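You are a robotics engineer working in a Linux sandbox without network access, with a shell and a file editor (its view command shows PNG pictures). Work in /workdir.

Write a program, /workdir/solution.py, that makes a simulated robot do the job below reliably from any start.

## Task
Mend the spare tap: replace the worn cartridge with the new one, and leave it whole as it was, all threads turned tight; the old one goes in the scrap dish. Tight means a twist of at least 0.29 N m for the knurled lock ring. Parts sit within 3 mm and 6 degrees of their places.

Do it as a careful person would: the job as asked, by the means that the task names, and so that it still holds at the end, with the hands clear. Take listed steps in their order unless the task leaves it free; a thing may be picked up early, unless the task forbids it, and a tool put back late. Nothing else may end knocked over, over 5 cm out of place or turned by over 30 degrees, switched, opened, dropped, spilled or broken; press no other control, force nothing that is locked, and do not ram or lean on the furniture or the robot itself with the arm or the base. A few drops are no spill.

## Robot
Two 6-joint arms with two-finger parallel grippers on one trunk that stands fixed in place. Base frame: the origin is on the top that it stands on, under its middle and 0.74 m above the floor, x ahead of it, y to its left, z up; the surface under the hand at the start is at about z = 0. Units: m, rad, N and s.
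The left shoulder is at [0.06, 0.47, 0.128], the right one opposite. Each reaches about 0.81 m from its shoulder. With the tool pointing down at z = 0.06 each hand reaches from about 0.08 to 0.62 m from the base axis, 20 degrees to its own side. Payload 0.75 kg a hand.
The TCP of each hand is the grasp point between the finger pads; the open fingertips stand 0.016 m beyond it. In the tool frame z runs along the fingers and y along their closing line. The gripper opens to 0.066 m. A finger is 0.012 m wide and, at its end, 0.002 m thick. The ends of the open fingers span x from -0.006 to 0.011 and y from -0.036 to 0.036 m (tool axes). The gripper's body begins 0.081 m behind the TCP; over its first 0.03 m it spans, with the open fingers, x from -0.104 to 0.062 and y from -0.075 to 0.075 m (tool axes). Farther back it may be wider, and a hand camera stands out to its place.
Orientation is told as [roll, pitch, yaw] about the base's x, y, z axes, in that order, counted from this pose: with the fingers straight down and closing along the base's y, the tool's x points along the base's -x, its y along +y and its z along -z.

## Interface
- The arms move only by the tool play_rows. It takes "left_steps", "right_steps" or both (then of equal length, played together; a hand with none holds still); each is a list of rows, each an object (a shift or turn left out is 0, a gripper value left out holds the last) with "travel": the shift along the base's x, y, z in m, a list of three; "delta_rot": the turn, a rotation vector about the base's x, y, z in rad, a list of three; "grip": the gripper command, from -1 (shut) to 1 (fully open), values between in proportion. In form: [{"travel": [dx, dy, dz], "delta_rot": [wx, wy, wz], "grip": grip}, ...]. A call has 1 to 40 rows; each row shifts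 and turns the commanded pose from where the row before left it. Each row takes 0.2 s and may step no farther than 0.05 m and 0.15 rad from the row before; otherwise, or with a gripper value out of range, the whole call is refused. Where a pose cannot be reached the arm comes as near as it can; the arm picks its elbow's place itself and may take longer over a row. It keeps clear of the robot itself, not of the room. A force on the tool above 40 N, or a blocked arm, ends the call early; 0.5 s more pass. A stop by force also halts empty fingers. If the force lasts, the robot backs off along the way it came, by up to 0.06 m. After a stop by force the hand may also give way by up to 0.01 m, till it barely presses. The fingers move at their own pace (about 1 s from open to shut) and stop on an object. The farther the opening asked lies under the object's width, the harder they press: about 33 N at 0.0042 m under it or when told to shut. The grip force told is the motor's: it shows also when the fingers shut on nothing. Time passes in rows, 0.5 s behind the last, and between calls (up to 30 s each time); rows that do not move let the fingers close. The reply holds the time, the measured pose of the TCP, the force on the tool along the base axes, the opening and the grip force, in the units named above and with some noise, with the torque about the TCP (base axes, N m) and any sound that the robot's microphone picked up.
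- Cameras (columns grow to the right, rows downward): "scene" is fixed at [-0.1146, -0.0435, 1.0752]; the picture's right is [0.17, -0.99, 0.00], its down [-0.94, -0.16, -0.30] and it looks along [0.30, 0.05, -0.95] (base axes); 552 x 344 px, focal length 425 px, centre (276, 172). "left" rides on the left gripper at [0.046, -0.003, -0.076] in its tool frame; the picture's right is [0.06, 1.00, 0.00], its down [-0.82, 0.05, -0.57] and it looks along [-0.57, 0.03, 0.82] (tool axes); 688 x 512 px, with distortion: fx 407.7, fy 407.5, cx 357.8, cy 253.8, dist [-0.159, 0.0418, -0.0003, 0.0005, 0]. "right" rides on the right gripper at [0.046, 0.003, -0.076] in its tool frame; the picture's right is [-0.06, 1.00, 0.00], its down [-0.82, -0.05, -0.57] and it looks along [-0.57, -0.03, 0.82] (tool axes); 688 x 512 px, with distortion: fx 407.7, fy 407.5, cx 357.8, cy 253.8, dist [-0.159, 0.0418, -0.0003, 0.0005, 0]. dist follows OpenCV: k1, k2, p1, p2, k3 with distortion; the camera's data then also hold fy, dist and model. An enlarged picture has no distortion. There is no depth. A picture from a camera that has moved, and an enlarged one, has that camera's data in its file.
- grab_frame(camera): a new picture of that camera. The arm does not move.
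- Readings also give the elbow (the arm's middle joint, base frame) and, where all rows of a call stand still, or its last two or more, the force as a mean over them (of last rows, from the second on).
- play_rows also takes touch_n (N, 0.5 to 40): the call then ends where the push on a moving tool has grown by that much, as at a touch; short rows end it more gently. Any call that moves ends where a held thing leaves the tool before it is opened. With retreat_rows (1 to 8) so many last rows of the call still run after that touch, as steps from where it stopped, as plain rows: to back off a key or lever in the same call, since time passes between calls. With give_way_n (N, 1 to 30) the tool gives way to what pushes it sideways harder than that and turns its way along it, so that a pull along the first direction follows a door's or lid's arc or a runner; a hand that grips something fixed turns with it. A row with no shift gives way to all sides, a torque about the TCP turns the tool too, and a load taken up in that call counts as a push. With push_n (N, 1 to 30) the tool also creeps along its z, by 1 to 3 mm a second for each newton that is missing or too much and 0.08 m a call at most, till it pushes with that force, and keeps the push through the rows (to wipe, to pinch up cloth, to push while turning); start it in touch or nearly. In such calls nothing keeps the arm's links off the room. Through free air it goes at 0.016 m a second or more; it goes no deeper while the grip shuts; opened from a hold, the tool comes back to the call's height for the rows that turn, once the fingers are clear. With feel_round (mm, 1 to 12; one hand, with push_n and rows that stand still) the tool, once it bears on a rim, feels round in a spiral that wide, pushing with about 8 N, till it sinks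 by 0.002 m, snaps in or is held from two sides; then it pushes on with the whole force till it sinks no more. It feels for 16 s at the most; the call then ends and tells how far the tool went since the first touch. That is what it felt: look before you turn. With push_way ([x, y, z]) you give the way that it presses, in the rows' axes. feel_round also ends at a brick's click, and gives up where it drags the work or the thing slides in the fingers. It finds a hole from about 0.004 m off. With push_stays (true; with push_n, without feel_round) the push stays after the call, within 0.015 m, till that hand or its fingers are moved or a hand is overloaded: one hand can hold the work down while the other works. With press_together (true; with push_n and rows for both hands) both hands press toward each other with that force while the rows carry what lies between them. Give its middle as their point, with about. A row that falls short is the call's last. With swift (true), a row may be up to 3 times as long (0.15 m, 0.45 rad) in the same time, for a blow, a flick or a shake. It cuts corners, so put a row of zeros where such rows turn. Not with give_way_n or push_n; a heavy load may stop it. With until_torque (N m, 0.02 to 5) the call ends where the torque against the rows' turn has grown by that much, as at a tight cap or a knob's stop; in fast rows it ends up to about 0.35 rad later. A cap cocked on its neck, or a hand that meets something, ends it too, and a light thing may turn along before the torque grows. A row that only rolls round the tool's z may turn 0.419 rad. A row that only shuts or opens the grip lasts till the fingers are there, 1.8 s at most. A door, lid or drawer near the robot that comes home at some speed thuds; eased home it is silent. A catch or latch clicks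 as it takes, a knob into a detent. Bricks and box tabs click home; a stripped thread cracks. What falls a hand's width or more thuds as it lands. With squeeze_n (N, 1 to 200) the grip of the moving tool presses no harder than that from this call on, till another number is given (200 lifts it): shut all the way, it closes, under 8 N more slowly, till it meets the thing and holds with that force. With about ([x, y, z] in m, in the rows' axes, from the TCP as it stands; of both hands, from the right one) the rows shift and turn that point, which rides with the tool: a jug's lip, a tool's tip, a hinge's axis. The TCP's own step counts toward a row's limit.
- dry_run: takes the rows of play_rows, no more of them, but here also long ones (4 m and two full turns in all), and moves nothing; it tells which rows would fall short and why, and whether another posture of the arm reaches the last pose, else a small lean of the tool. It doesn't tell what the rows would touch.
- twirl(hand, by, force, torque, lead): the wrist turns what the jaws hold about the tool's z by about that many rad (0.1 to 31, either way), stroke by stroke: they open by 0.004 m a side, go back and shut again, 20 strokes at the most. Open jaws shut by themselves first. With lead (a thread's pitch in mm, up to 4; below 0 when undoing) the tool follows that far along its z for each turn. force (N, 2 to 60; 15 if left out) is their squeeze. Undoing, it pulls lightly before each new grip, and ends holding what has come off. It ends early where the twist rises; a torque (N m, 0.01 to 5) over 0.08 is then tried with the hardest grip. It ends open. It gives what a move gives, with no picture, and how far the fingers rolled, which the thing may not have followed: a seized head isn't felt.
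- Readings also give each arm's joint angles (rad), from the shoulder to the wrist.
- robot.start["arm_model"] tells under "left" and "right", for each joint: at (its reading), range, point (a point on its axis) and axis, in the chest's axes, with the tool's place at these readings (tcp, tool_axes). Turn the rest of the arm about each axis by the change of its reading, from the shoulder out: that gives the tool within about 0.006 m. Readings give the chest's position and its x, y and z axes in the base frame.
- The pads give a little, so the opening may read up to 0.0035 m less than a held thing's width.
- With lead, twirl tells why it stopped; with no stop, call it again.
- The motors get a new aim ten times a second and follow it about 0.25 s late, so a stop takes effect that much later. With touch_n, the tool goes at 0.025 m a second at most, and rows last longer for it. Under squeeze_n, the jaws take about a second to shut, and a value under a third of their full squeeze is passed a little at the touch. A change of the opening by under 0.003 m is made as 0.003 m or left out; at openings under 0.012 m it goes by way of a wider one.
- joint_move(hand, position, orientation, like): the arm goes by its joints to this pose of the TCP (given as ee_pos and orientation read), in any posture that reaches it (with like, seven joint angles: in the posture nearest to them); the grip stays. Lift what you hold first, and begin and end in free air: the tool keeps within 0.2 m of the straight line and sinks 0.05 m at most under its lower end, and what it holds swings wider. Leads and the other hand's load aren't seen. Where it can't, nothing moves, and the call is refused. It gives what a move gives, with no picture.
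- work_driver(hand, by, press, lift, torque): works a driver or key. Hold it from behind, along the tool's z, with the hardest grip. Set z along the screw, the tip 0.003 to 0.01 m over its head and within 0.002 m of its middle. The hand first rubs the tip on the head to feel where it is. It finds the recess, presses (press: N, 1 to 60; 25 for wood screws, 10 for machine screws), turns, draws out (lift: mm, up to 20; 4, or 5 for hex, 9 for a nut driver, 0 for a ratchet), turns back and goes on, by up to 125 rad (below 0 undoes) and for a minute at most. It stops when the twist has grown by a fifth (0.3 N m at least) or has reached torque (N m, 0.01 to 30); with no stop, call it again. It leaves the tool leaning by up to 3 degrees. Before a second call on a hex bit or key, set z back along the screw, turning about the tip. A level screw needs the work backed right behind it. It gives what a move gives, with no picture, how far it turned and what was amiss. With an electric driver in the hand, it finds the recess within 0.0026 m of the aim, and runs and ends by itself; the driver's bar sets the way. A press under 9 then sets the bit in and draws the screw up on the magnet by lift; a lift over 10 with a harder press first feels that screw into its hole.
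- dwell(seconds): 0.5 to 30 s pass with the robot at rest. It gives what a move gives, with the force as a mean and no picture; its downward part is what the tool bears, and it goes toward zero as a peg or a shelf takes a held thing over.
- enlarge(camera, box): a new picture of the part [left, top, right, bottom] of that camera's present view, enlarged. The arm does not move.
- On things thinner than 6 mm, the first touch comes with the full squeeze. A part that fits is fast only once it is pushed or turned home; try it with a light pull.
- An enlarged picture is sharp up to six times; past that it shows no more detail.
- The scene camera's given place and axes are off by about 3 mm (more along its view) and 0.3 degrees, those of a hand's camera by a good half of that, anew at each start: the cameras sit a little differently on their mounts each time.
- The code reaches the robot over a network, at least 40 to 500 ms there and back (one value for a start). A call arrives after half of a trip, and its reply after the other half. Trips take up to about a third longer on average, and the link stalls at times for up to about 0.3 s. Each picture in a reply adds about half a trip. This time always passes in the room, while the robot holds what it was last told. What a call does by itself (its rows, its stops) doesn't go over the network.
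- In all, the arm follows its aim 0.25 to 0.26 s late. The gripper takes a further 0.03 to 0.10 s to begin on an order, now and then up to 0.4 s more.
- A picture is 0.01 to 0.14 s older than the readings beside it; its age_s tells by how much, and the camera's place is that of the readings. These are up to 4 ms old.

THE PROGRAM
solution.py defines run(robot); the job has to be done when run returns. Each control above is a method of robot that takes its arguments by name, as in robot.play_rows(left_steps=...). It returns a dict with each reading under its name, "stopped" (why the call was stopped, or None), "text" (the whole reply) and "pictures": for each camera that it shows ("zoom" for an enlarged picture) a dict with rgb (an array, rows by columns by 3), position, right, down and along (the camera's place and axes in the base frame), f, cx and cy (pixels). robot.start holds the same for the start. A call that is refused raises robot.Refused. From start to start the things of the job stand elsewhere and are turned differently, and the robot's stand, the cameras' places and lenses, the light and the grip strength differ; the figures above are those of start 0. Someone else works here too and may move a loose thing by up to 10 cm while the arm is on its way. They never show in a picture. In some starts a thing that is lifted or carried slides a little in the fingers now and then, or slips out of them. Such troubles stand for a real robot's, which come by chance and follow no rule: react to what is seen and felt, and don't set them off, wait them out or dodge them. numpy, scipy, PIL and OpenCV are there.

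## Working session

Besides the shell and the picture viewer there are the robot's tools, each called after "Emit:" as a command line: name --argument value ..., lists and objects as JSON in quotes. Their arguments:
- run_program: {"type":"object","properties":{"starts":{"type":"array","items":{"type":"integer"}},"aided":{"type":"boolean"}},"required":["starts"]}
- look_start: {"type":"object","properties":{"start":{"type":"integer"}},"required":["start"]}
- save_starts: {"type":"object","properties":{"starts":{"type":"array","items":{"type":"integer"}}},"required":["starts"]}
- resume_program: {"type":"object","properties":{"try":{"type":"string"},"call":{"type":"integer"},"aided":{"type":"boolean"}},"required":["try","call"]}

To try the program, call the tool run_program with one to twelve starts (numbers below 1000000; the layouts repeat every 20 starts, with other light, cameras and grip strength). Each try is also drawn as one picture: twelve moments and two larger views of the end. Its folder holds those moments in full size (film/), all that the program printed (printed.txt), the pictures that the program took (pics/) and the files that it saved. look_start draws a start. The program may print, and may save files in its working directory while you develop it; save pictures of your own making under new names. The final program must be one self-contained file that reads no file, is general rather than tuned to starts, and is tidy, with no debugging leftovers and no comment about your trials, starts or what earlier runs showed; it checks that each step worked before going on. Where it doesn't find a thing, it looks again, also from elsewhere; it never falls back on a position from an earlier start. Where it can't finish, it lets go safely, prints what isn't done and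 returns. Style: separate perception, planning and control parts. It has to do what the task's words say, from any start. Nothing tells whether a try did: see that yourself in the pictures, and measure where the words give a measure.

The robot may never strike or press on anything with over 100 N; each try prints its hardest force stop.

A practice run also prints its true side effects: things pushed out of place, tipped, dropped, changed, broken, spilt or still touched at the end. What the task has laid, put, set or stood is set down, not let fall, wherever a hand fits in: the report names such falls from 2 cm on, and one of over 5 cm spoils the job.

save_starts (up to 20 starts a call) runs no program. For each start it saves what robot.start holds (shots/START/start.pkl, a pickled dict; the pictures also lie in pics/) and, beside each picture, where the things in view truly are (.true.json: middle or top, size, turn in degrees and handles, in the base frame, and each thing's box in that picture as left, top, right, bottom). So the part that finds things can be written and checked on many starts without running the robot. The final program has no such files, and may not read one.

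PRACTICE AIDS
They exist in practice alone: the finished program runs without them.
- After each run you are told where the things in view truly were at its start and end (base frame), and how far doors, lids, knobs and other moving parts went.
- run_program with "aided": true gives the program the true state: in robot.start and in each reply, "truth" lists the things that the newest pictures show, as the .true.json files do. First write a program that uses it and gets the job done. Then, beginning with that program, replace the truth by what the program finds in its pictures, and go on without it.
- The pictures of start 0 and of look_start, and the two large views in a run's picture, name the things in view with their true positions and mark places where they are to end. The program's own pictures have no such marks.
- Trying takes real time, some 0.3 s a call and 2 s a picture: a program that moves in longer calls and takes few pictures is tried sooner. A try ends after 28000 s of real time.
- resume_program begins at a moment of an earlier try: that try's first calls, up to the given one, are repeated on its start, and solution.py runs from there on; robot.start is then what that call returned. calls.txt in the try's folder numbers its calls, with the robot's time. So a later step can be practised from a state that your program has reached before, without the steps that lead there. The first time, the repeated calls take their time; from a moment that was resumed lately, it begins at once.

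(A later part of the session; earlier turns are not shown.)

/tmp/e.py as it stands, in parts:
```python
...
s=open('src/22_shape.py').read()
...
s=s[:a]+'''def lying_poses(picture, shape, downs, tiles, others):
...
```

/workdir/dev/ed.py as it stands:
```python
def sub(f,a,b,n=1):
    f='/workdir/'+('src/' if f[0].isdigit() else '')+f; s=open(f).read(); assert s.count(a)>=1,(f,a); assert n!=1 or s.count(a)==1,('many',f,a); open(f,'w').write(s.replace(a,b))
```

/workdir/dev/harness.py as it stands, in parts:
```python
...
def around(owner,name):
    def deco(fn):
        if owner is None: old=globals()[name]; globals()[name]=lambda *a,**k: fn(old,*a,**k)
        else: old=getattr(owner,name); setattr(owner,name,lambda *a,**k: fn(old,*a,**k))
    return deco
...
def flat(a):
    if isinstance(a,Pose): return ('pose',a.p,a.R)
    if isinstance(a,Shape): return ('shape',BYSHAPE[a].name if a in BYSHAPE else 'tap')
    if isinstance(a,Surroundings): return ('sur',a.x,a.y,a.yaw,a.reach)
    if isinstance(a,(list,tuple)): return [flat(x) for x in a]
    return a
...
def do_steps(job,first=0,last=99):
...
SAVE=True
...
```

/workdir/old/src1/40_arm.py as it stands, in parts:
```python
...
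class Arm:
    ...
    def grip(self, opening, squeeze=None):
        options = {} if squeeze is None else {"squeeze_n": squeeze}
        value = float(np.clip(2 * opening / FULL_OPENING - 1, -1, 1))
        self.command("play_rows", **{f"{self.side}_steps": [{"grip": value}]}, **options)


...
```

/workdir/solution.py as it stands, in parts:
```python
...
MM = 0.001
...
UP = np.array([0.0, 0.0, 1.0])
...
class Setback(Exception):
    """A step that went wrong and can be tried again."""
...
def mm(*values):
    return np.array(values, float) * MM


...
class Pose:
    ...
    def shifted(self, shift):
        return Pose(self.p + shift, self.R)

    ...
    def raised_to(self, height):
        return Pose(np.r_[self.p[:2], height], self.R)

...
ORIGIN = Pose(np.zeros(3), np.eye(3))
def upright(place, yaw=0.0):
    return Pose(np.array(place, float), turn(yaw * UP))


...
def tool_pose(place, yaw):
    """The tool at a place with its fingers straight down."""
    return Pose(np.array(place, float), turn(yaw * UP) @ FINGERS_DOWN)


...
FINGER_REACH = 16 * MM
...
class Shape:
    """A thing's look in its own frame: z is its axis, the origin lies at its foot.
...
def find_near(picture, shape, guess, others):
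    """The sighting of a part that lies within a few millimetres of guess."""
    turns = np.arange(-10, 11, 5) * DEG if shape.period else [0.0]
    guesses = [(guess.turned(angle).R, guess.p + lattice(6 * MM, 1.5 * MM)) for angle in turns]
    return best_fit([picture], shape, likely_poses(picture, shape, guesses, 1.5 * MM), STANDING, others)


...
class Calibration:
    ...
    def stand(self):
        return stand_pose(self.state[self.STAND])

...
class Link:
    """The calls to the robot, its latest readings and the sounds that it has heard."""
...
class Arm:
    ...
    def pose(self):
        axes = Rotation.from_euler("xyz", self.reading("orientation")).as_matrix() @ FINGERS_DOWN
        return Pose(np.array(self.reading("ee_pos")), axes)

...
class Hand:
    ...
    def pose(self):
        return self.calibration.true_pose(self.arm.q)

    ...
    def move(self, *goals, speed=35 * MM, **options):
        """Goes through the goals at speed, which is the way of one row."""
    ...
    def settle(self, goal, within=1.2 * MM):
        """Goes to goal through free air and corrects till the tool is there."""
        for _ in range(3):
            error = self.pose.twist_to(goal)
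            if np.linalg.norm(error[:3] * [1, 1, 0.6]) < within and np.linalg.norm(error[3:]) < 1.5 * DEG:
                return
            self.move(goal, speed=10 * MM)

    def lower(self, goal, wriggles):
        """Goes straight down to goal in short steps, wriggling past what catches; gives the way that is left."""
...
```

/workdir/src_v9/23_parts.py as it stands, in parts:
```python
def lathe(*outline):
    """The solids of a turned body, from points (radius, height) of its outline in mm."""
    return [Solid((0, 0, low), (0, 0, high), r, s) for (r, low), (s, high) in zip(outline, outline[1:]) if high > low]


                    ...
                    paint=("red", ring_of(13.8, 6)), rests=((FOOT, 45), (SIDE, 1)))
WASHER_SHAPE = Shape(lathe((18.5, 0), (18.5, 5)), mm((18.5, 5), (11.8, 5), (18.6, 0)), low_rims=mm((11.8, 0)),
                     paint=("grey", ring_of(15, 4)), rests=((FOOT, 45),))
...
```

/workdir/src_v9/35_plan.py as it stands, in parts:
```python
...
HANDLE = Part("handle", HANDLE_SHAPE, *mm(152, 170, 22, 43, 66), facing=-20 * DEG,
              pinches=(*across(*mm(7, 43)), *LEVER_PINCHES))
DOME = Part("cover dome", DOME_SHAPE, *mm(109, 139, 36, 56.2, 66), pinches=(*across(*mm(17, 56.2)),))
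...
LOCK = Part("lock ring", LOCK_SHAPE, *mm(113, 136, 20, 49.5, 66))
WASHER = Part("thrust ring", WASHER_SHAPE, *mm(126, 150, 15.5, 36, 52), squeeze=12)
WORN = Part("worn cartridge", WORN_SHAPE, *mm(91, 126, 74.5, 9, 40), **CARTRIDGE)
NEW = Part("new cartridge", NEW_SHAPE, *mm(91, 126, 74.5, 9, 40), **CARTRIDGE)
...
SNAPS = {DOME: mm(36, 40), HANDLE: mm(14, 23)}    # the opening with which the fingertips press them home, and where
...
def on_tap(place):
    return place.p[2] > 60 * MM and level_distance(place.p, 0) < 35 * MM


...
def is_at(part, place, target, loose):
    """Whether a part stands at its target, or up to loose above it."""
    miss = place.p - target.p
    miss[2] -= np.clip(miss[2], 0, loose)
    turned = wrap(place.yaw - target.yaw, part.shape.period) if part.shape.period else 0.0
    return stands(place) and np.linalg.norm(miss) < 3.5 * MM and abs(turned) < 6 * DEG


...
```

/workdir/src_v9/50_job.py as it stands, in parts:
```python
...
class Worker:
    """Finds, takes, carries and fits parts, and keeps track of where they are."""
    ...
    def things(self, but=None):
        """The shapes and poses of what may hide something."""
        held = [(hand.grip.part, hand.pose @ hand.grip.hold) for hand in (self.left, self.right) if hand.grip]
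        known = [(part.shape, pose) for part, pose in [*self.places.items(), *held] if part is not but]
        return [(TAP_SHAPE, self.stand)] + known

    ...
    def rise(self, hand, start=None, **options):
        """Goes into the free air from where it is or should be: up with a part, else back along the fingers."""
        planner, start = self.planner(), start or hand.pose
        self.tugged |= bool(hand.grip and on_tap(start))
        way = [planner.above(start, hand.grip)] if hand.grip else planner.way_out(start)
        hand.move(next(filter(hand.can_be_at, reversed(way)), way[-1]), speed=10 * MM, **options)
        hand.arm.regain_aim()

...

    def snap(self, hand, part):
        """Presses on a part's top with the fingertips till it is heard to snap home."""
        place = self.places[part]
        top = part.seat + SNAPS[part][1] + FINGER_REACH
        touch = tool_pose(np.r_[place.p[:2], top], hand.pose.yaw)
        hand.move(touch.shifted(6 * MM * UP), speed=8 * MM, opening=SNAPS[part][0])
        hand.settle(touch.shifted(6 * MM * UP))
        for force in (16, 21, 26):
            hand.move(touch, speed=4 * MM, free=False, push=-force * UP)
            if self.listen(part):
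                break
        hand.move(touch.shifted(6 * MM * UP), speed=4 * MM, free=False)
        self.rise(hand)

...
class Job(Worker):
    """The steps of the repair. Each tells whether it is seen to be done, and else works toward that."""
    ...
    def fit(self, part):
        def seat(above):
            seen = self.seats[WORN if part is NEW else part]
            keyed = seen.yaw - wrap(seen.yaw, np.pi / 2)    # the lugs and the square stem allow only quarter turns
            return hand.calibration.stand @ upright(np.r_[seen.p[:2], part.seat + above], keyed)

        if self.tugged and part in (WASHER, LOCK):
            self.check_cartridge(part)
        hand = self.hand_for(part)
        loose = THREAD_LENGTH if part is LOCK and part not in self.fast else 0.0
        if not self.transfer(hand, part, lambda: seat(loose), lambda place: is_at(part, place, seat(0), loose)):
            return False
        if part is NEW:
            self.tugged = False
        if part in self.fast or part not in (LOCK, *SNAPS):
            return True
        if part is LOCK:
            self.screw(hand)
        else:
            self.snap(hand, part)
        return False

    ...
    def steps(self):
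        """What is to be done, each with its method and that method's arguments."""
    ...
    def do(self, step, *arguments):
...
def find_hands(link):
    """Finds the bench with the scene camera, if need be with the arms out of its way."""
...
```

```bash
cd /workdir && cat src/10_model.py src/41_hand.py src/40_arm.py src/90_run.py
```

```text
# =============================================================================
# Models of the bench and the robot
# =============================================================================

BOARD_TOP = 9 * MM
BOARD_X, BOARD_Y = mm(-115.1, 84.8), 335.4 * MM
PLATE_X, PLATE_Y, PLATE_TOP = mm(-55.1, 70), 109.5 * MM, 16.4 * MM
WALL_FRONT, WALL_TOP = 64.6 * MM, 108.6 * MM
BODY_DOTS = {"red": mm(12, 60, 86.9), "blue": mm(12, -60, 86.9)}
LEAFLET_Y, LEAFLET_TOP = 210 * MM, mm(96.5, 0, 265)    # its half length, and its fold as seen from its front edge

# A finger at full opening, in the tool frame: three edges at its tip with their free sides.
FULL_OPENING = 66 * MM
FINGER_REACH = 16 * MM
PINCH = 9 * MM    # how far beyond the TCP the pads pinch
FINGER_EDGES = ((mm(8.15, 34.5, 16.1), mm(10.55, 39.8, 4.1), (1, 0, 1)),
                (mm(6.7, 33, 16.1), mm(-1.9, 33, 16.1), (0, -1, 0)),
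                (mm(-1.9, 33, 16.1), mm(-8.7, 34.8, -4.9), (-0.3, -1, 0)))
# Corners of two convex pieces that cover a finger and its carriage in the hand's picture.
FINGER_HULLS = (mm((8, 33, 17), (8, 36, 17), (-3, 33, 17), (-22, 34, -40), (20, 66, -44), (0, 66, -44)),
                mm((20, 37, -44), (20, 66, -44), (-22, 34, -40), (10, 66, -62), (-22, 34, -62)))
# Cuts through a finger: z, then from and to which x, and from and to which y beyond half the opening.
FINGER_CUTS = mm((-75, -20, 20, 8, 28), (-50, -26, 28, 6, 28), (-5, -9, 12, 2, 10), (16, -3, 8, 0, 2))
# The gripper's rail, camera, motor, bracket and wrist: from and to which x, y and z.
HAND_BOXES = mm(((-21, 21), (-77, 77), (-100, -75)), ((20, 62), (-12, 12), (-95, -72)),
                ((-40, 14), (-30, 30), (-137, -100)), ((-112, -40), (-26, 26), (-138, -97)),
                ((-37, 37), (-37, 37), (-230, -137)))
GAZE = np.array([-0.57, 0.0, 0.82])    # where a hand's camera looks, in the tool's axes
STEEP = 0.45    # the least downward part of that at which its picture shows the bench well

JOINTS = [0, 1, 3, 4, 5, 6]
STIFFNESS = np.array([150.0, 300.0, 300.0, 40.0, 70.0, 20.0])    # N m / rad
SWING_LIMIT = 1.338    # past this angle of the first joint the arm meets the robot's body
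FOLD_LIMIT = 162 * DEG    # and past this one of the elbow the hand does
ELBOW_ROOM = 85 * MM    # how far the left elbow may stand out past its shoulder, toward the room's wall


def ground_under(places):
    """The height of the stand's plate, the board or the table at each place."""
    x, y = places[..., 0], abs(places[..., 1])
    return np.select([(x > PLATE_X[0]) & (x < PLATE_X[1]) & (y < PLATE_Y),
                      (x > BOARD_X[0]) & (x < BOARD_X[1]) & (y < BOARD_Y)], [PLATE_TOP, BOARD_TOP], 0.0)


@dataclass(frozen=True)
class Surroundings:
    """The basket beside the board and the leaflet behind it.

    The leaflet's front edge has its middle at x and y and reaches so far to each side;
    as long as it has not been seen, it is taken to be as near and as wide as it can be.
    """
    x: float = 100 * MM
    y: float = 0.0
    yaw: float = 0.0
    reach: float = 305 * MM

    def heights(self, places):
        """The height to stay above at each place."""
        behind, along = np.moveaxis((places[..., :2] - (self.x, self.y)) @ turn(self.yaw * UP)[:2, :2], -1, 0)
        leaflet = np.clip(behind / LEAFLET_TOP[0], 0, 1) * LEAFLET_TOP[2] * (abs(along) < self.reach)
        return np.maximum(leaflet, 100 * MM * (places[..., 1] < -385 * MM) * (places[..., 0] > 40 * MM))


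class Chain:
    """An arm's kinematics as the robot reckons them."""

    def __init__(self, start, side):
        model = start["arm_model"][side]
        chest = Pose(np.array(start["chest position"]), np.array(start["chest axes"], float).T)
        self.at = np.array(model["at"])[JOINTS]
        self.limits = np.array(model["range"])[JOINTS]
        self.points = chest.apply(np.array(model["point"])[JOINTS])
        self.axes = unit(np.array(model["axis"])[JOINTS] @ chest.R.T)
        u, _, vt = np.linalg.svd(np.array(model["tool_axes"]).T)
        self.tool = chest @ Pose(np.array(model["tcp"]), u @ vt)

    def forward(self, q):
        """The tool's pose and its Jacobian."""
        link, points, axes = ORIGIN, [], []
        for point, axis, angle in zip(self.points, self.axes, q - self.at):
            points.append(link.apply(point))
            axes.append(link.R @ axis)
            rotation = turn(axis * angle)
            link = link @ Pose(point - rotation @ point, rotation)
        pose = link @ self.tool
        return pose, np.hstack([np.cross(axes, pose.p - np.array(points)), axes]).T


def levers(q):
    """How far the upper arm and the forearm each reach out level."""
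    return 0.3 * np.sin(q[1]) + 0.06 * np.cos(q[1]), 0.3 * np.sin(q[1] + q[2])


def eased(length, speed, last):
    """The shares of a way at which rows end, so that they shrink from speed to last."""
    shares, done = [], 0.0
    while done < length or not shares:
        done = min(length, done + min(speed, max(0.55 * (length - done), last)))
        shares.append(done / length if length else 1.0)
    return shares


class Hand:
    """An arm with its camera, worked in true poses of the bench frame."""

    def __init__(self, arm, bench):
        self.arm = arm
        self.calibration = Calibration(arm.chain, bench)
        self.sign = 1 if arm.side == "left" else -1
        self.facing = -self.sign * np.pi / 2    # the yaw at which its camera looks at the tap
        self.mount = None
        self.fitted = False
        self.grip = None    # on the part that it carries
        self.goal = self.pose    # where it was last sent

    @property
    def pose(self):
        return self.calibration.true_pose(self.arm.q)

    def unwound(self, pose):
        """A pose's yaw, counted from the middle of the wrist's range."""
        return wrap(pose.yaw + self.sign * 65 * DEG)

    def between(self, start, goal, share):
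        turning = self.unwound(goal) - self.unwound(start)
        return start.moved(start.twist_to(goal.turned(-turning)) * share).turned(turning * share)

    def path(self, goals, speed):
        """Joint readings along straight lines through the goals, slowing at each; None if out of reach."""
        start, q, path = self.pose, self.arm.q, []
        for goal in goals:
            turning = self.unwound(goal) - self.unwound(start)
            turning = abs(turning) + start.angle_to(goal.turned(-turning))
            length = max(np.linalg.norm(goal.p - start.p), turning * max(speed / 0.14, 0.08))
            for share in eased(length, speed, 1.2 * MM if goal is goals[-1] else 8 * MM):
                q = self.calibration.joints_for(self.between(start, goal, share), q)
                if q is None:
                    return None
                path.append(q)
            start = goal
        return path

    def can_be_at(self, pose):
        """Whether a pose is within reach at all; a quick check."""
        q = self.arm.q
        for share in (0.5, 1.0):
            q = None if q is None else self.calibration.joints_for(self.between(self.pose, pose, share), q)
        return q is not None and self.arm.is_easy(q) and self.calibration.true_pose(q).angle_to(pose) < 6 * DEG

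    def reaches(self, *goals):
        """Whether the way through the goals can be gone in easy postures."""
        path = self.path(goals, 0.1)
        return path is not None and all(map(self.arm.is_easy, path[len(path) // 8:]))

    def move(self, *goals, speed=35 * MM, **options):
        """Goes through the goals at speed, which is the way of one row."""
        self.goal, path = goals[-1], self.path(goals, speed)
        if path is None:
            raise Setback(f"the {self.arm.side} arm cannot reach a pose")
        self.arm.follow(path, **options)
        if self.arm.stopped:
            raise Setback(f"the {self.arm.side} hand was stopped on its way")

    def settle(self, goal, within=1.2 * MM):
        """Goes to goal through free air and corrects till the tool is there."""
        for _ in range(3):
            error = self.pose.twist_to(goal)
            if np.linalg.norm(error[:3] * [1, 1, 0.6]) < within and np.linalg.norm(error[3:]) < 1.5 * DEG:
                return
            self.move(goal, speed=10 * MM)

    def lower(self, goal, wriggles):
        """Goes straight down to goal in short steps, wriggling past what catches; gives the way that is left."""
        give = (self.arm.chain.forward(self.arm.q)[1][2] ** 2 / STIFFNESS).sum()
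        step, wriggles = np.clip(12 * give, 5 * MM, 10 * MM), list(wriggles)
        while True:
            height = self.pose.p[2]
            aim = goal.raised_to(max(goal.p[2], height - step))
            self.move(aim, speed=4 * MM, free=False)
            left, stalled = self.pose.p[2] - goal.p[2], self.pose.p[2] > height - 1.5 * MM
            if (aim.p[2] <= goal.p[2] and left < 3 * MM) or (stalled and not wriggles):
                return left
            if stalled:
                aim, size = goal.raised_to(self.pose.p[2] - 3 * MM), wriggles.pop(0)
                shifts = Edges.circle(size, 0, 8).points
                self.move(*(aim.shifted(shift).turned(shift[0] / (30 * MM)) for shift in shifts), aim, free=False)

    def look(self, things):
        """Takes a picture, brings the calibration up to date, and gives the picture at its true pose."""
        picture = self.arm.link.picture(self.arm.side)
        mount = self.arm.pose.inverse() @ picture.pose
        if self.mount is None and self.arm.opening > FULL_OPENING - 2 * MM:
            self.mount = fit_mount(picture.at(mount), self.arm.opening)
        mount = self.mount or mount
        picture.mask = finger_mask(picture.at(mount), self.arm.opening)
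        steep = -self.pose.R[2] @ GAZE > STEEP - 0.05
        self.fitted = steep and self.calibration.update(picture, self.arm.q, mount, things)
        return picture.at(self.pose @ mount)


# =============================================================================
# Control: arms and hands
# =============================================================================

class Link:
    """The calls to the robot, its latest readings and the sounds that it has heard."""

    def __init__(self, robot):
        self.robot = robot
        self.state = dict(robot.start)
        self.sounds = ""
        self.side = None    # of the arm that moved last

    def call(self, name, **arguments):
        try:
            reply = getattr(self.robot, name)(**arguments)
        except self.robot.Refused as refusal:
            raise Setback(f"the robot refuses: {refusal}") from refusal
        self.state.update(reply)
        self.sounds += f" {reply.get('heard') or ''}"
        return reply

    def picture(self, camera):
        return Picture(self.call("grab_frame", camera=camera)["pictures"][camera])


class Arm:
    """Moves one arm along paths of joint readings, making up for sag and friction joint by joint."""

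    def __init__(self, link, side):
        self.link, self.side = link, side
        self.chain = Chain(link.state, side)
        self.aim = self.pose
        self.bias = np.zeros(6)
        self.stopped = self.adrift = False

    def reading(self, name):
        return self.link.state[f"{self.side}_{name}"]

    @property
    def pose(self):
        axes = Rotation.from_euler("xyz", self.reading("orientation")).as_matrix() @ FINGERS_DOWN
        return Pose(np.array(self.reading("ee_pos")), axes)

    @property
    def q(self):
        """The joint angles, sharpened by the finer reading of the tool's place."""
        q = np.array(self.reading("joint angles"))[JOINTS]
        pose, jacobian = self.chain.forward(q)
        weights = np.array([5.0, 5.0, 5.0, 1.0, 1.0, 1.0])
        system = np.vstack([jacobian * weights[:, None], np.eye(6)])
        return q + np.linalg.lstsq(system, np.r_[pose.twist_to(self.pose) * weights, np.zeros(6)], rcond=None)[0]

    @property
    def opening(self):
        return self.reading("gripper_width")

    @property
    def twist(self):
        """The torque on the tool about the upright, counter-clockwise from above."""
        return self.reading("ft_torque")[2]

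    def is_easy(self, q):
        """Whether the arm keeps off the room's wall and the robot, and the wrist is not so straight as to whirl."""
        off_the_wall = self.side == "right" or -levers(q)[0] * np.sin(q[0]) < ELBOW_ROOM
        return off_the_wall and q[2] < FOLD_LIMIT and q[4] > 12 * DEG

    def lead(self, q, way):
        """How far the aim must lie beyond q for joints that move in the given ways (-1 to 1)."""
        upper, fore = levers(q)
        sag = np.array([0, -0.062 * upper - 0.045 * fore, -0.028 * fore, 0, 0, 0])
        friction = np.array([0.002, 0.005 + 0.03 * (upper + fore), 0.0075, 0.003, 0.0043, 0.002])
        return sag + friction * way + self.bias

    def rows_through(self, aims):
        """The rows that send the motors through the given joint aims."""
        rows = []
        for q in aims:
            pose = self.chain.forward(np.r_[min(q[0], SWING_LIMIT), q[1:]])[0]
            twist = self.aim.twist_to(pose)
            stride = 0.049 if q[0] < SWING_LIMIT - 0.007 else 0.013
            parts = int(max(np.linalg.norm(twist[:3]) / stride, np.linalg.norm(twist[3:]) / 0.149)) + 1
            rows += parts * [{"travel": list(twist[:3] / parts), "delta_rot": list(twist[3:] / parts)}]
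            self.aim = pose
        return rows

    def grip_rows(self, opening):
        """The rows that take all strain off the arm and then work the fingers."""
        if opening is None or abs(opening - self.opening) < 2 * MM:
            return []
        q = self.q
        return self.rows_through([q + self.lead(q, 0)]) + [{"grip": 2 * opening / FULL_OPENING - 1}]

    def play(self, rows, **options):
        self.link.side = self.side
        for first in range(0, len(rows), 40):
            reply = self.link.call("play_rows", **{f"{self.side}_steps": rows[first:first + 40]}, **options)
            self.stopped = bool(reply["stopped"]) or "out of reach" in reply["text"]
            if self.stopped:
                self.aim, self.adrift = self.chain.forward(self.q + self.lead(self.q, 0))[0], True
                break

    def jump(self, pose):
        """Goes by the joints through free air to a pose of the robot's frame."""
        angles = Rotation.from_matrix(pose.R @ FINGERS_DOWN).as_euler("xyz")
        self.link.call("joint_move", hand=self.side, position=list(pose.p), orientation=list(angles),
                       like=self.reading("joint angles"))
        self.aim, self.adrift = pose, False

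    def regain_aim(self):
        """After a stop the commanded pose is known only roughly; in free air this sets it anew."""
        if self.adrift:
            q = self.q + self.lead(self.q, 0)
            with contextlib.suppress(Setback):
                self.jump(self.chain.forward(np.r_[min(q[0], SWING_LIMIT), q[1:]])[0])

    def shut(self, squeeze):
        self.play(self.grip_rows(0.0), squeeze_n=squeeze)

    def follow(self, path, opening=None, free=True, push=None, **options):
        """Sets the opening and goes along a path. In free air it learns its bias; push is a force to end with."""
        previous, way, aims = self.q, np.zeros(6), []
        for q in path:
            change = q - previous
            way = np.clip(way * (way * change > 0) + change / 0.002, -1, 1)
            if not aims:
                aims.append(previous + self.lead(previous, way))
            aims.append(q + self.lead(q, way))
            previous = q
        if push is None:
            aims += [aims[-1], previous + self.lead(previous, 0)]
        else:
            torques = self.chain.forward(previous)[1][:3].T @ push
            pressing = previous + self.lead(previous, np.clip(torques / 0.5, -1, 1)) + torques / STIFFNESS
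            aims += list(np.linspace(aims[-1], pressing, int(np.linalg.norm(push) / 4) + 2)[1:]) + [pressing]
        self.play(self.grip_rows(opening) + self.rows_through(aims), **options)
        if free and not self.adrift:
            miss = previous - self.q
            self.bias += np.where(abs(miss) > 0.008, 0.8, 0.4) * miss * abs(way)

    def roll(self, angle, step=0.4, opening=None, **options):
        """Sets the opening and turns the wrist alone, counter-clockwise from above."""
        rows = self.grip_rows(opening)
        count, axis = int(abs(angle) / step) + 1, -self.aim.R[:, 2]
        self.aim = self.aim.moved(np.r_[np.zeros(3), axis * angle])
        self.play(rows + count * [{"delta_rot": list(axis * angle / count)}], **options)


def run(robot):
    link, job, left_to_do = Link(robot), None, ["find the tap's board", "all of the repair"]
    try:
        job = Job(link, *find_hands(link))
        left_to_do = [name for name, *_ in job.steps()]
        for _, *step in job.steps():
            job.do(*step)
            left_to_do.pop(0)
        print("The tap is mended and the worn cartridge is in the scrap dish.")
    except (Failure, Setback) as reason:
        print(f"Stopped, because {reason}. Not done: {'; '.join(left_to_do)}.")
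        if job:
            with contextlib.suppress(Failure):
                job.do(job.withdraw)
```

```bash
cd /workdir && cat src/35_plan.py; sed -n 1,40p src/00_head.py
```

```text
# =============================================================================
# Planning
# =============================================================================

def across(height, width, step=15 * DEG, first=0.0):
    """Pinches across a part's axis: the pads' frame on the part, and what the gripper reads there."""
    return [(Pose(height * UP, spin @ turn(first * UP) @ FINGERS_DOWN), width) for spin in spins(2 * np.pi, step)]


@dataclass(frozen=True, eq=False)
class Part:
    """A thing of the job and how it is handled."""
    name: str
    shape: Shape
    seat: float = 0.0       # the height of its foot in the tap
    entry: float = 0.0      # the height of its foot at which it may first catch on the tap
    hold: float = 0.0       # how far over its foot the TCP takes it
    width: float = 0.0      # what the gripper reads on it
    opening: float = 0.0    # with which the fingers come down over it
    facing: float = 0.0     # the tool's yaw against its own
    facet: float = 15 * DEG    # the turn from one such grip to the next
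    squeeze: float = 200    # N; a hard grip on the thrust ring would pinch the cartridge too
    pinches: tuple = ()     # where else it can be taken when it has fallen

    def __repr__(self):
        return self.name


LEVER = Pose(mm(-38, 0, 20.2), turn((0, 9 * DEG, 0)) @ FINGERS_DOWN)
LEVER_PINCHES = [(LEVER @ Pose(np.zeros(3), turn((quarter * np.pi / 2, 0, 0))), width)
                 for quarter, width in enumerate(mm(19, 6, 19, 6))]
# A fallen cartridge is taken by its neck, or by its barrel, where the pads may also meet the lugs.
CARTRIDGE = dict(facing=np.pi / 2, facet=np.pi / 2, pinches=(*across(*mm(48, 19)), *across(*mm(16, 35.5))))

HANDLE = Part("handle", HANDLE_SHAPE, *mm(152, 170, 22, 43, 66), facing=-20 * DEG,
              pinches=(*across(*mm(7, 43)), *LEVER_PINCHES))
DOME = Part("cover dome", DOME_SHAPE, *mm(109, 139, 36, 56.2, 66), pinches=(*across(*mm(17, 56.2)),))
LIMIT = Part("heat limit ring", LIMIT_SHAPE, *mm(134, 150, 17.5, 30, 48))
LOCK = Part("lock ring", LOCK_SHAPE, *mm(113, 136, 20, 49.5, 66))
WASHER = Part("thrust ring", WASHER_SHAPE, *mm(126, 150, 15.5, 36, 52), squeeze=12)
WORN = Part("worn cartridge", WORN_SHAPE, *mm(91, 126, 74.5, 9, 40), **CARTRIDGE)
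NEW = Part("new cartridge", NEW_SHAPE, *mm(91, 126, 74.5, 9, 40), **CARTRIDGE)
DISH = Part("scrap dish", DISH_SHAPE)

# What covers the cartridge, from the top down, and where each part waits meanwhile.
RESTS = {HANDLE: mm(-15, 165, 9), DOME: mm(-35, 235, 9), LIMIT: mm(45, 215, 18),
         LOCK: mm(-45, 303, 9), WASHER: mm(45, 285, 18)}
SPARE_SPOTS = mm(*itertools.product(range(-80, 56, 27), range(150, 301, 25), [9]))
SNAPS = {DOME: mm(36, 40), HANDLE: mm(14, 23)}    # the opening with which the fingertips press them home, and where

DISH_FLOOR = 4 * MM
THREAD_PITCH, THREAD_LENGTH = 2 * MM, 6 * MM
STROKE_FROM, STROKE = -145 * DEG, 225 * DEG
SLOW_ROLL = 0.1    # rad a row
FREE, SEATED = 0.16, 0.23    # N m as read: a little and well over what the free thread takes
TIGHT = 0.42       # N m as read: 0.29, the wrist's own friction and a margin


def on_tap(place):
    return place.p[2] > 60 * MM and level_distance(place.p, 0) < 35 * MM


def on_peg(place):
    return level_distance(PEGS, place.p).min() < 8 * MM


def stands(place):
    return place.tilt < 5 * DEG


def is_at(part, place, target, loose):
    """Whether a part stands at its target, or up to loose above it."""
    miss = place.p - target.p
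    miss[2] -= np.clip(miss[2], 0, loose)
    turned = wrap(place.yaw - target.yaw, part.shape.period) if part.shape.period else 0.0
    return stands(place) and np.linalg.norm(miss) < 3.5 * MM and abs(turned) < 6 * DEG


def lookouts(hand):
    """Poses from which a hand's camera sees its side of the bench, from the board's end inward, and the rest."""
    spots = [(20, 325, 190), (0, 220, 210), (0, 110, 215), (-50, 170, 200), (-30, 270, 170), (110, 400, 170)]
    return [tool_pose(mm(x, hand.sign * y, z), hand.facing) for x, y, z in spots]


def box_points(ranges, step):
    ticks = [np.linspace(low, high, int((high - low) / step) + 2) for low, high in ranges]
    return np.stack(np.meshgrid(*ticks), -1).reshape(-1, 3)


def finger_cuts(depths):
    return np.stack([np.interp(depths, FINGER_CUTS[:, 0], column) for column in FINGER_CUTS.T[1:]], -1)


@functools.cache
def hand_points(opening):
    """Points that fill the hand in the tool's frame, with a margin round its body."""
    depths = np.linspace(FINGER_CUTS[0, 0], FINGER_REACH, 20)
    finger = np.vstack([box_points((cut[:2], cut[2:] + opening / 2, (z, z)), 6 * MM)
                        for z, cut in zip(depths, finger_cuts(depths))])
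    return np.vstack([finger, finger * [1, -1, 1], *(box_points(box + mm(-5, 5), 8 * MM) for box in HAND_BOXES)])


# The tool's axes for leans of up to 60 degrees, and how far each of them leans.
LEAN_ANGLES = np.array([lean for lean in lattice(60 * DEG, 5 * DEG) if np.linalg.norm(lean) < 61 * DEG])
LEANS = np.array([turn(lean) @ FINGERS_DOWN for lean in LEAN_ANGLES])
STAGE = 200    # the cost of each quarter turn that a part still needs; a degree of lean costs about 1
USUAL = 25     # the cost under which a grip is one of those that the job is done with


@functools.cache
def hand_levels(opening):
    """The height of the hand's lowest point over the TCP, for each of the leans."""
    return (hand_points(opening) @ LEANS[:, 2].T).min(0)


@dataclass(frozen=True, eq=False)
class Grip:
    """How a part is held: its pose in the tool's frame, the gripper's reading, and the opening that frees it."""
    part: Part
    hold: Pose
    width: float
    opening: float
    oddness: float = 0.0    # the cost of its being unlike the usual grip
    doubt: float = 2.5 * DEG    # how far the part may sit askew to that, as long as the grip is only planned
    misfits: int = 0        # how often the part did not go down from this grip

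    def tool_for(self, place):
        return place @ self.hold.inverse()

    def fits(self):
        """Whether the pads are the first to meet the part."""
        x, y, z = self.hold.apply(self.part.shape.points).T
        low, high, inner, _ = finger_cuts(z).T
        between = (z < FINGER_REACH + 2 * MM) & (x > low - 2 * MM) & (x < high + 2 * MM)
        return z.min() > -60 * MM and (abs(y) - inner)[between].max() < self.width / 2 + 2.5 * MM

    def ways_down(self):
        """For each lean of the tool, the cost of leaving the part on level ground so, and its fall."""
        shape, ups = self.part.shape, LEANS[:, 2]
        falls = np.maximum((self.hold.apply(shape.corners) @ ups.T).min(0) - hand_levels(self.opening) - MM, 0)
        rests, misses = shape.nearest_rest(-ups @ self.hold.R)
        risks = misses / shape.leeways[rests]
        costs = (STAGE * np.round(1 + shape.downs[rests, 2]) + 40 * risks ** 2 + 3 * falls / MM
                 + ((LEAN_ANGLES / (10 * DEG)) ** 2).sum(1))
        return np.where((misses + self.doubt < shape.leeways[rests]) & (falls < 8 * MM), costs, 9 * STAGE), falls

    def good_ways_down(self, stages):
        """A few unlike ways down for each of the best stages: their cost, the part's axes and its fall."""
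        (costs, falls), chosen = self.ways_down(), []
        for i in np.argsort(costs)[:np.sum(costs // STAGE < min(costs.min() // STAGE + stages, 3))]:
            alike = [j for j in chosen if costs[j] // STAGE == costs[i] // STAGE]
            if len(alike) < 4 and all(np.linalg.norm(LEAN_ANGLES[i] - LEAN_ANGLES[j]) > 9 * DEG for j in alike):
                chosen.append(i)
        return [(costs[i], LEANS[i] @ self.hold.R, falls[i]) for i in chosen]

    def cost(self):
        return self.oddness + self.ways_down()[0].min() if self.fits() else np.inf


@functools.cache
def grips_of(part):
    """Every pinch of a part, with the fingers coming from all round, wide open or narrowly."""
    usual, grips = across(part.hold - PINCH, part.width, part.facet, part.facing), []
    for (index, (pads, width)), pitch in itertools.product(enumerate((*usual, *part.pinches)), range(-180, 180, 10)):
        if index < len(usual) and abs(pitch) <= 30:
            opening, oddness = part.opening, 0.15 * abs(wrap(pads.yaw - part.facing, part.shape.period or 1e-9)) / DEG
        else:
            opening, oddness = min(width + 22 * MM, FULL_OPENING), USUAL
        hold = (pads @ swing(pitch * DEG) @ upright(-PINCH * UP)).inverse()
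        grips.append(Grip(part, hold, width, opening, oddness))
        if opening > width + 18 * MM:
            grips.append(Grip(part, hold, width, width + 13 * MM, oddness + 10))
    return grips


def settled(shape, pose):
    """The pose into which a part that is let go on the board tips."""
    rest = shape.downs[shape.nearest_rest(-pose.R[2:])[0][0]]
    if shape.period < 2 * np.pi:
        rest = turn(np.arctan2(-pose.R[2, 1], -pose.R[2, 0]) * UP) @ rest
    axes = Rotation.align_vectors([-UP], [pose.R @ rest])[0].as_matrix() @ pose.R
    return shape.on_ground(axes).shifted(np.r_[pose.apply(shape.middle)[:2], BOARD_TOP])


class Relief:
    """A map of how high things reach over the bench."""
    CELL, CORNER, SIZE = 2 * MM, mm(-400, -700), np.array([400, 700])

    def __init__(self, heights):
        self.heights = np.float32(heights)

    @classmethod
    @functools.cache
    def bare(cls, surroundings):
        places = cls.CORNER + cls.CELL * np.moveaxis(np.indices(cls.SIZE), 0, -1)
        return cls(np.maximum(ground_under(places), surroundings.heights(places)))

    def cells(self, points):
        return tuple(np.clip(np.round((points[:, :2] - self.CORNER) / self.CELL), 0, self.SIZE - 1).astype(int).T)

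    def grown(self, margin):
        return Relief(cv2.dilate(self.heights, np.ones(2 * [2 * round(margin / self.CELL) + 1])))

    def including(self, things, margin=CELL):
        """The map with the things (shape, pose) on it, each grown sideways by margin."""
        added = Relief(np.zeros(self.SIZE))
        for shape, pose in things:
            points = pose.apply(shape.points)
            np.maximum.at(added.heights, self.cells(points), np.float32(points[:, 2]))
        return Relief(np.maximum(self.heights, added.grown(margin).heights))

    def depth(self, points):
        """How far the points would have to rise to be clear."""
        return (self.heights[self.cells(points)] - points[:, 2]).max()


class Planner:
    """Chooses grips, places and ways that keep clear of all that is on the bench.

    A part that is lost may lie anywhere or be caught on the tap, so the ways then run higher.
    """
    CLEARANCE, LOWEST_WAY, GRAZE = 9 * MM, 49 * MM, 1.5 * MM
    NUDGE = 100 * MM    # how far someone may have moved a loose thing
    SLIDE = 7 * MM      # how far a part may have slid along the fingers

    def __init__(self, surroundings, fixtures, places, lost, mishaps):
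        self.places, self.mishaps, self.verdicts = places, mishaps, {}
        self.bare = Relief.bare(surroundings)
        self.fixed = self.bare.including(fixtures)
        loose = [(part.shape, place) for part, place in places.items() if not on_tap(place)]
        loose += [(part.shape, upright((part.seat + 15 * MM) * UP)) for part in lost]
        heights = self.relief().grown(14 * MM).including(loose, self.NUDGE).heights
        self.airspace = Relief(np.maximum(heights, self.LOWEST_WAY * (2 if lost else 1)) + self.CLEARANCE)

    def relief(self, but=None):
        return self.fixed.including([(part.shape, place) for part, place in self.places.items() if part is not but])

    def lack(self, tool, grip=None):
        """How far a tool's pose lies under the free air, for the hand and what it may hold."""
        body = [hand_points(FULL_OPENING), hand_points(FULL_OPENING / 2), hand_points(0.0)]
        if grip:
            body += [grip.hold.shifted(slide * UP).apply(grip.part.shape.points) for slide in (0, self.SLIDE)]
        return self.airspace.depth(tool.apply(np.vstack(body)))

    def above(self, tool, grip=None):
        return tool.shifted(max(self.lack(tool, grip), 0) * UP)

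    def way_out(self, tool):
        """Poses from a tool's pose back along its fingers into the free air."""
        way = [tool]
        while (lack := self.lack(way[-1])) > 0.5 * MM:
            way.append(way[-1].shifted(-min(lack, 15 * MM) * tool.R[:, 2]))
        return way

    def route(self, hand, goal):
        """Waypoints through the free air to goal."""
        start = hand.pose
        poses = [self.above(hand.between(start, goal, share), hand.grip) for share in np.linspace(0, 1, 25)]
        heights, corners = np.array([pose.p[2] for pose in poses]), [0]
        while (i := corners[-1]) < len(poses) - 1:
            corners.append(max(j for j in range(i + 1, len(poses))
                               if (np.linspace(heights[i], heights[j], j - i + 1) > heights[i:j + 1] - 2 * MM).all()))
        waypoints = [start]
        for pose in (poses[i] for i in corners):
            if min(pose.distance_to(end, 100 * MM) for end in (waypoints[-1], goal)) > 4 * MM:
                waypoints.append(pose)
        return waypoints[1:] + [goal]

    def allows(self, hand, grip, place, relief):
        """Whether the hand can take or leave a part at a place with a grip."""
        tool, body = grip.tool_for(place), hand_points(grip.opening)
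        if relief.depth(tool.apply(body)) > self.GRAZE or not hand.can_be_at(tool):
            return False
        way = self.way_out(tool)
        return (all(relief.depth(pose.apply(body)) < self.GRAZE for pose in way)
                and hand.reaches(*self.route(hand, way[-1]), tool, tool.raised_to(way[-1].p[2])))

    def awkwardness(self, hand, tool):
        """The cost of a tool's pose: for its lean, its yaw, and for things going wrong there again."""
        mishaps = sum(tool.distance_to(mishap, 70 * MM, 0.3) < 30 * MM for mishap in self.mishaps)
        lean, yaw = np.degrees([np.pi - tool.tilt, wrap(tool.yaw - hand.facing)])
        return 0.7 * lean + 0.1 * abs(yaw) + 60 * max(mishaps - 1, 0) ** 2

    def grips(self, hand, part, place, dearest=3 * STAGE):
        """The grips with which a part can be taken from a place, first those that bring it nearest to upright."""
        options, relief = [], self.relief(but=part)
        for grip in grips_of(part):
            down = grip.hold.R @ -place.R[2]
            if down[2] > np.cos(55 * DEG) and down @ GAZE > STEEP and grip.cost < dearest:
                options.append((grip.cost + self.awkwardness(hand, grip.tool_for(place)), grip))
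        options.sort(key=lambda option: option[0])
        return (grip for cost, grip in options if cost < dearest and self.allows(hand, grip, place, relief))

    def leads_on(self, hand, grip):
        """Whether the hand has room to leave a part in the best way that a grip offers."""
        key = hand, grip.width, *np.round(grip.hold.R[:, 2], 1)
        if key not in self.verdicts:
            self.verdicts[key] = grip.cost < USUAL or any(self.spare_poses(hand, grip, ORIGIN, stages=1))
        return self.verdicts[key]

    def best_grip(self, hand, part, place):
        """The grip to take a part with, or None."""
        possible = []
        for grip in itertools.islice(self.grips(hand, part, place), 12):
            if self.leads_on(hand, grip):
                return grip
            possible.append(grip)
        return next(iter(possible), None)

    def placing(self, hand, wanted):
        """The pose in which to leave what a hand holds: the wanted one if that can be, else a spare one."""
        direct = hand.grip.misfits < 3 and self.direct_placing(hand, hand.grip, wanted)
        return direct or self.spare_placing(hand, hand.grip, wanted)

    def direct_placing(self, hand, grip, wanted):
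        """The wanted pose in the turn that suits the hand best, or None."""
        shape, relief = grip.part.shape, self.relief()
        first = 0.0 if shape.period else hand.facing - grip.tool_for(wanted).yaw
        targets = [wanted.turned(first + angle) for angle in np.arange(0, 2 * np.pi - 1e-6, shape.period or 15 * DEG)]
        loose = [(part.shape, place) for part, place in self.places.items() if not on_tap(place)]
        room = self.bare.including(loose, 6 * MM)
        for target in sorted(targets, key=lambda pose: self.awkwardness(hand, grip.tool_for(pose))):
            if (grip.tool_for(target).tilt > 155 * DEG and room.depth(target.apply(shape.points)) < self.GRAZE
                    and self.allows(hand, grip, target, relief)):
                return target
        return None

    def spare_placing(self, hand, grip, near):
        """A pose on the board from which the part can be taken better than it is held now."""
        targets = []
        for stage, target in itertools.islice(self.spare_poses(hand, grip, near, stages=3), 50):
            regrips = self.grips(hand, grip.part, settled(grip.part.shape, target), STAGE * stage or USUAL)
            if any(self.leads_on(hand, regrip) for regrip in itertools.islice(regrips, 12)):
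                return target
            targets.append(target)
        if not targets:
            raise Failure(f"there is no room to set the {grip.part} down")
        return targets[0]

    def spare_options(self, hand, grip, near, stages):
        """Poses on the board for a part in a grip, the best first, with the quarter turns left and the hand's yaw."""
        shape, here, options = grip.part.shape, hand.pose, []
        waiting = [part for part in RESTS if part is not grip.part and on_tap(self.places.get(part, ORIGIN))]
        kept_free = self.bare.including([(part.shape, upright(RESTS[part])) for part in waiting], 15 * MM)
        for (cost, axes, fall), yaw in itertools.product(grip.good_ways_down(stages), range(0, 360, 30)):
            pose = shape.on_ground(turn(yaw * DEG * UP) @ axes).shifted(fall * UP)
            tool = grip.tool_for(pose)
            effort = cost + 0.3 * self.awkwardness(hand, tool) + 3 * here.angle_to(tool)
            for spot in SPARE_SPOTS * [1, hand.sign, 1]:
                way = np.linalg.norm(spot - near.p) + 0.3 * np.linalg.norm(spot - here.p)
                in_the_way = kept_free.depth(pose.apply(shape.corners) + spot) > self.GRAZE
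                options.append((effort + way / (10 * MM) + 20 * in_the_way, cost // STAGE, yaw, pose.shifted(spot)))
        return [option[1:] for option in sorted(options, key=lambda option: option[0])]

    def spare_poses(self, hand, grip, near, stages):
        """Those of the spare options for which there is room, a few for each yaw."""
        shape, relief, found = grip.part.shape, self.relief(but=grip.part), collections.Counter()
        room = relief.grown(10 * MM)
        for stage, yaw, target in self.spare_options(hand, grip, near, stages):
            if (found[stage, yaw] < 3 and room.depth(target.apply(shape.points)) < self.GRAZE
                    and room.depth(settled(shape, target).apply(shape.points)) < self.GRAZE
                    and self.allows(hand, grip, target, relief)):
                found[stage, yaw] += 1
                yield stage, target


"""Replace the cartridge of the spare tap.

The tap is taken apart from the top down, the cartridges are swapped and the
parts go back on in the order of the leaflet.

All places are given in the bench frame: its origin lies on the table under the
tap's axis, x points to the tap's back plate, y along the board to the pegs, z up.
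"""
import collections
import contextlib
import copy
import functools
import itertools
from dataclasses import dataclass, replace

import cv2
import numpy as np
from scipy.spatial import ConvexHull
from scipy.spatial.distance import cdist
from scipy.spatial.transform import Rotation

MM = 0.001
DEG = np.pi / 180
UP = np.array([0.0, 0.0, 1.0])
FINGERS_DOWN = np.diag([-1.0, 1.0, -1.0])


class Failure(Exception):
    """A step that cannot be finished."""


class Setback(Exception):
    """A step that went wrong and can be tried again."""


# =============================================================================
# Geometry
# =============================================================================

def mm(*values):
```

```bash
cd /workdir && cat dev/ed.py && python3 - <<'EOF'
exec(open('dev/ed.py').read())
sub('23_parts.py','''WASHER_SHAPE = Shape(lathe((18.5, 0), (18.5, 5)), mm((18.5, 5), (11.8, 5), (18.6, 0)), low_rims=mm((11.8, 0)),''',
'''WASHER_SHAPE = Shape(lathe((18.5, 0), (18.5, 5)), mm((18.8, 4.5), (11.8, 5), (18.8, 0.5)), low_rims=mm((11.8, 0)),''')
sub('35_plan.py','''SNAPS = {DOME: mm(36, 40), HANDLE: mm(14, 23)}    # the opening with which the fingertips press them home, and where
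''','''SNAPS = (DOME, HANDLE)
TOPS = {DOME: mm(36, 40), HANDLE: mm(14, 23), WASHER: mm(28, 5)}    # the opening with which to press them, and where
''')
sub('50_job.py','''    def snap(self, hand, part):
        """Presses on a part's top with the fingertips till it is heard to snap home."""
        place = self.places[part]
        top = part.seat + SNAPS[part][1] + FINGER_REACH
        touch = tool_pose(np.r_[place.p[:2], top], hand.pose.yaw)
        hand.move(touch.shifted(6 * MM * UP), speed=8 * MM, opening=SNAPS[part][0])
''','''    def on_top_of(self, part, yaw):
        """The tool's pose with the fingertips on a part that is fully seated."""
        return tool_pose(np.r_[self.places[part].p[:2], part.seat + TOPS[part][1] + FINGER_REACH], yaw)

    def flatten(self, hand):
        """The thrust ring may tip in the fingers and hang on the cartridge's neck; it is then pressed flat."""
        picture = self.look(hand)
        if find_near(picture, WASHER.shape, self.places[WASHER], self.things(but=WASHER)).share >= 0.6:
            return
        print("The thrust ring is not seen to lie flat, so it is pressed down.")
        touch = self.on_top_of(WASHER, hand.pose.yaw + hand.sign * np.pi / 2)
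        over_the_neck = touch.raised_to(WASHER.entry + FINGER_REACH + 10 * MM)
        hand.move(touch.raised_to(hand.pose.p[2]), over_the_neck, speed=15 * MM, opening=TOPS[WASHER][0])
        hand.settle(over_the_neck)
        if hand.lower(touch, mm(1.5, 2.5)) > 3 * MM:
            del self.places[WASHER]
            raise Setback("the thrust ring does not lie flat")
        self.rise(hand)

    def snap(self, hand, part):
        """Presses on a part's top with the fingertips till it is heard to snap home."""
        touch = self.on_top_of(part, hand.pose.yaw)
        hand.move(touch.shifted(6 * MM * UP), speed=8 * MM, opening=TOPS[part][0])
''')
sub('50_job.py','''            seen = self.seats[WORN if part is NEW else part]
''','''            seen = self.seats[{NEW: WORN, WASHER: LOCK}.get(part, part)]    # the lock ring shows the axis best
''')
sub('50_job.py','''lambda place: is_at(part, place, seat(0), loose)):
            return False
''','''lambda place: is_at(part, place, seat(0), loose)):
            if part is WASHER and on_tap(self.places.get(part, ORIGIN)):
                self.flatten(hand)
            return False
''')
EOF
cat > dev/t10.py <<'EOF'
OFF=[None]
@around(Worker,'put')
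def _(f,w,h,wanted):
    if h.grip.part is WASHER and OFF[0] is not None:
        o=OFF[0]; OFF[0]=None
        return f(w,h,lambda: wanted().shifted(mm(*o,0)))
    return f(w,h,wanted)
def wt(tag):
    t=SPY.truth.get('thrust ring'); c=SPY.truth.get('new cartridge')
    print('  TRUTH',tag,SPY.n,'fresh' if 'thrust ring' in SPY.fresh else 'stale',(np.array(t['centre'])-TRUE0)*1000,'tilt',t['tilt'],'| cart',(np.array(c['centre'])-TRUE0)*1000,c['tilt'])
@around(Worker,'flatten')
def _(f,w,h):
    old=Worker.look
    def look(w,h):
        p=old(w,h); wt('before'); Worker.look=old
        w.places[WASHER]=upright(w.seats[LOCK].p*[1,1,0]+w.stand.p*[1,1,0]+WASHER.seat*UP)
        return p
    Worker.look=look
    try: f(w,h)
    finally: Worker.look=old
def main(robot):
    global SAVE
    link=Link(robot); job=Job(link,*find_hands(link))
    do_steps(job,0,9)
    offs=[(0,0),(0,-1.2),(0,-2),(0,2.5),(0,-2.8),(0,3.2),(-1.5,-1.5)]
    for o in offs:
        print('== OFFSET',o,SPY.n); OFF[0]=o; job.tugged=False
        job.do(job.fit,WASHER); wt('accepted')
        if o!=offs[-1]: job.do(job.take_off,WASHER)
    job.tugged=False; SAVE=False
    do_steps(job,10)
EOF
sh dev/mk.sh t10.py && python3 -c "
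import solution as s
print([n for n,*_ in s.Job.steps(type('J',(s.Job,),{'__init__':lambda self:None,'left':0,'right':1})())])"
```

```text
def sub(f,a,b,n=1):
    f='/workdir/'+('src/' if f[0].isdigit() else '')+f; s=open(f).read(); assert s.count(a)>=1,(f,a); assert n!=1 or s.count(a)==1,('many',f,a); open(f,'w').write(s.replace(a,b))
['find the new cartridge and the dish', 'find the tap', 'take off the handle', 'take off the cover dome', 'take off the heat limit ring', 'take off the lock ring', 'take off the thrust ring', 'put the worn cartridge in the scrap dish', 'fit the new cartridge', 'put back the thrust ring', 'put back the lock ring', 'put back the heat limit ring', 'put back the cover dome', 'put back the handle', 'take the hands away']
```

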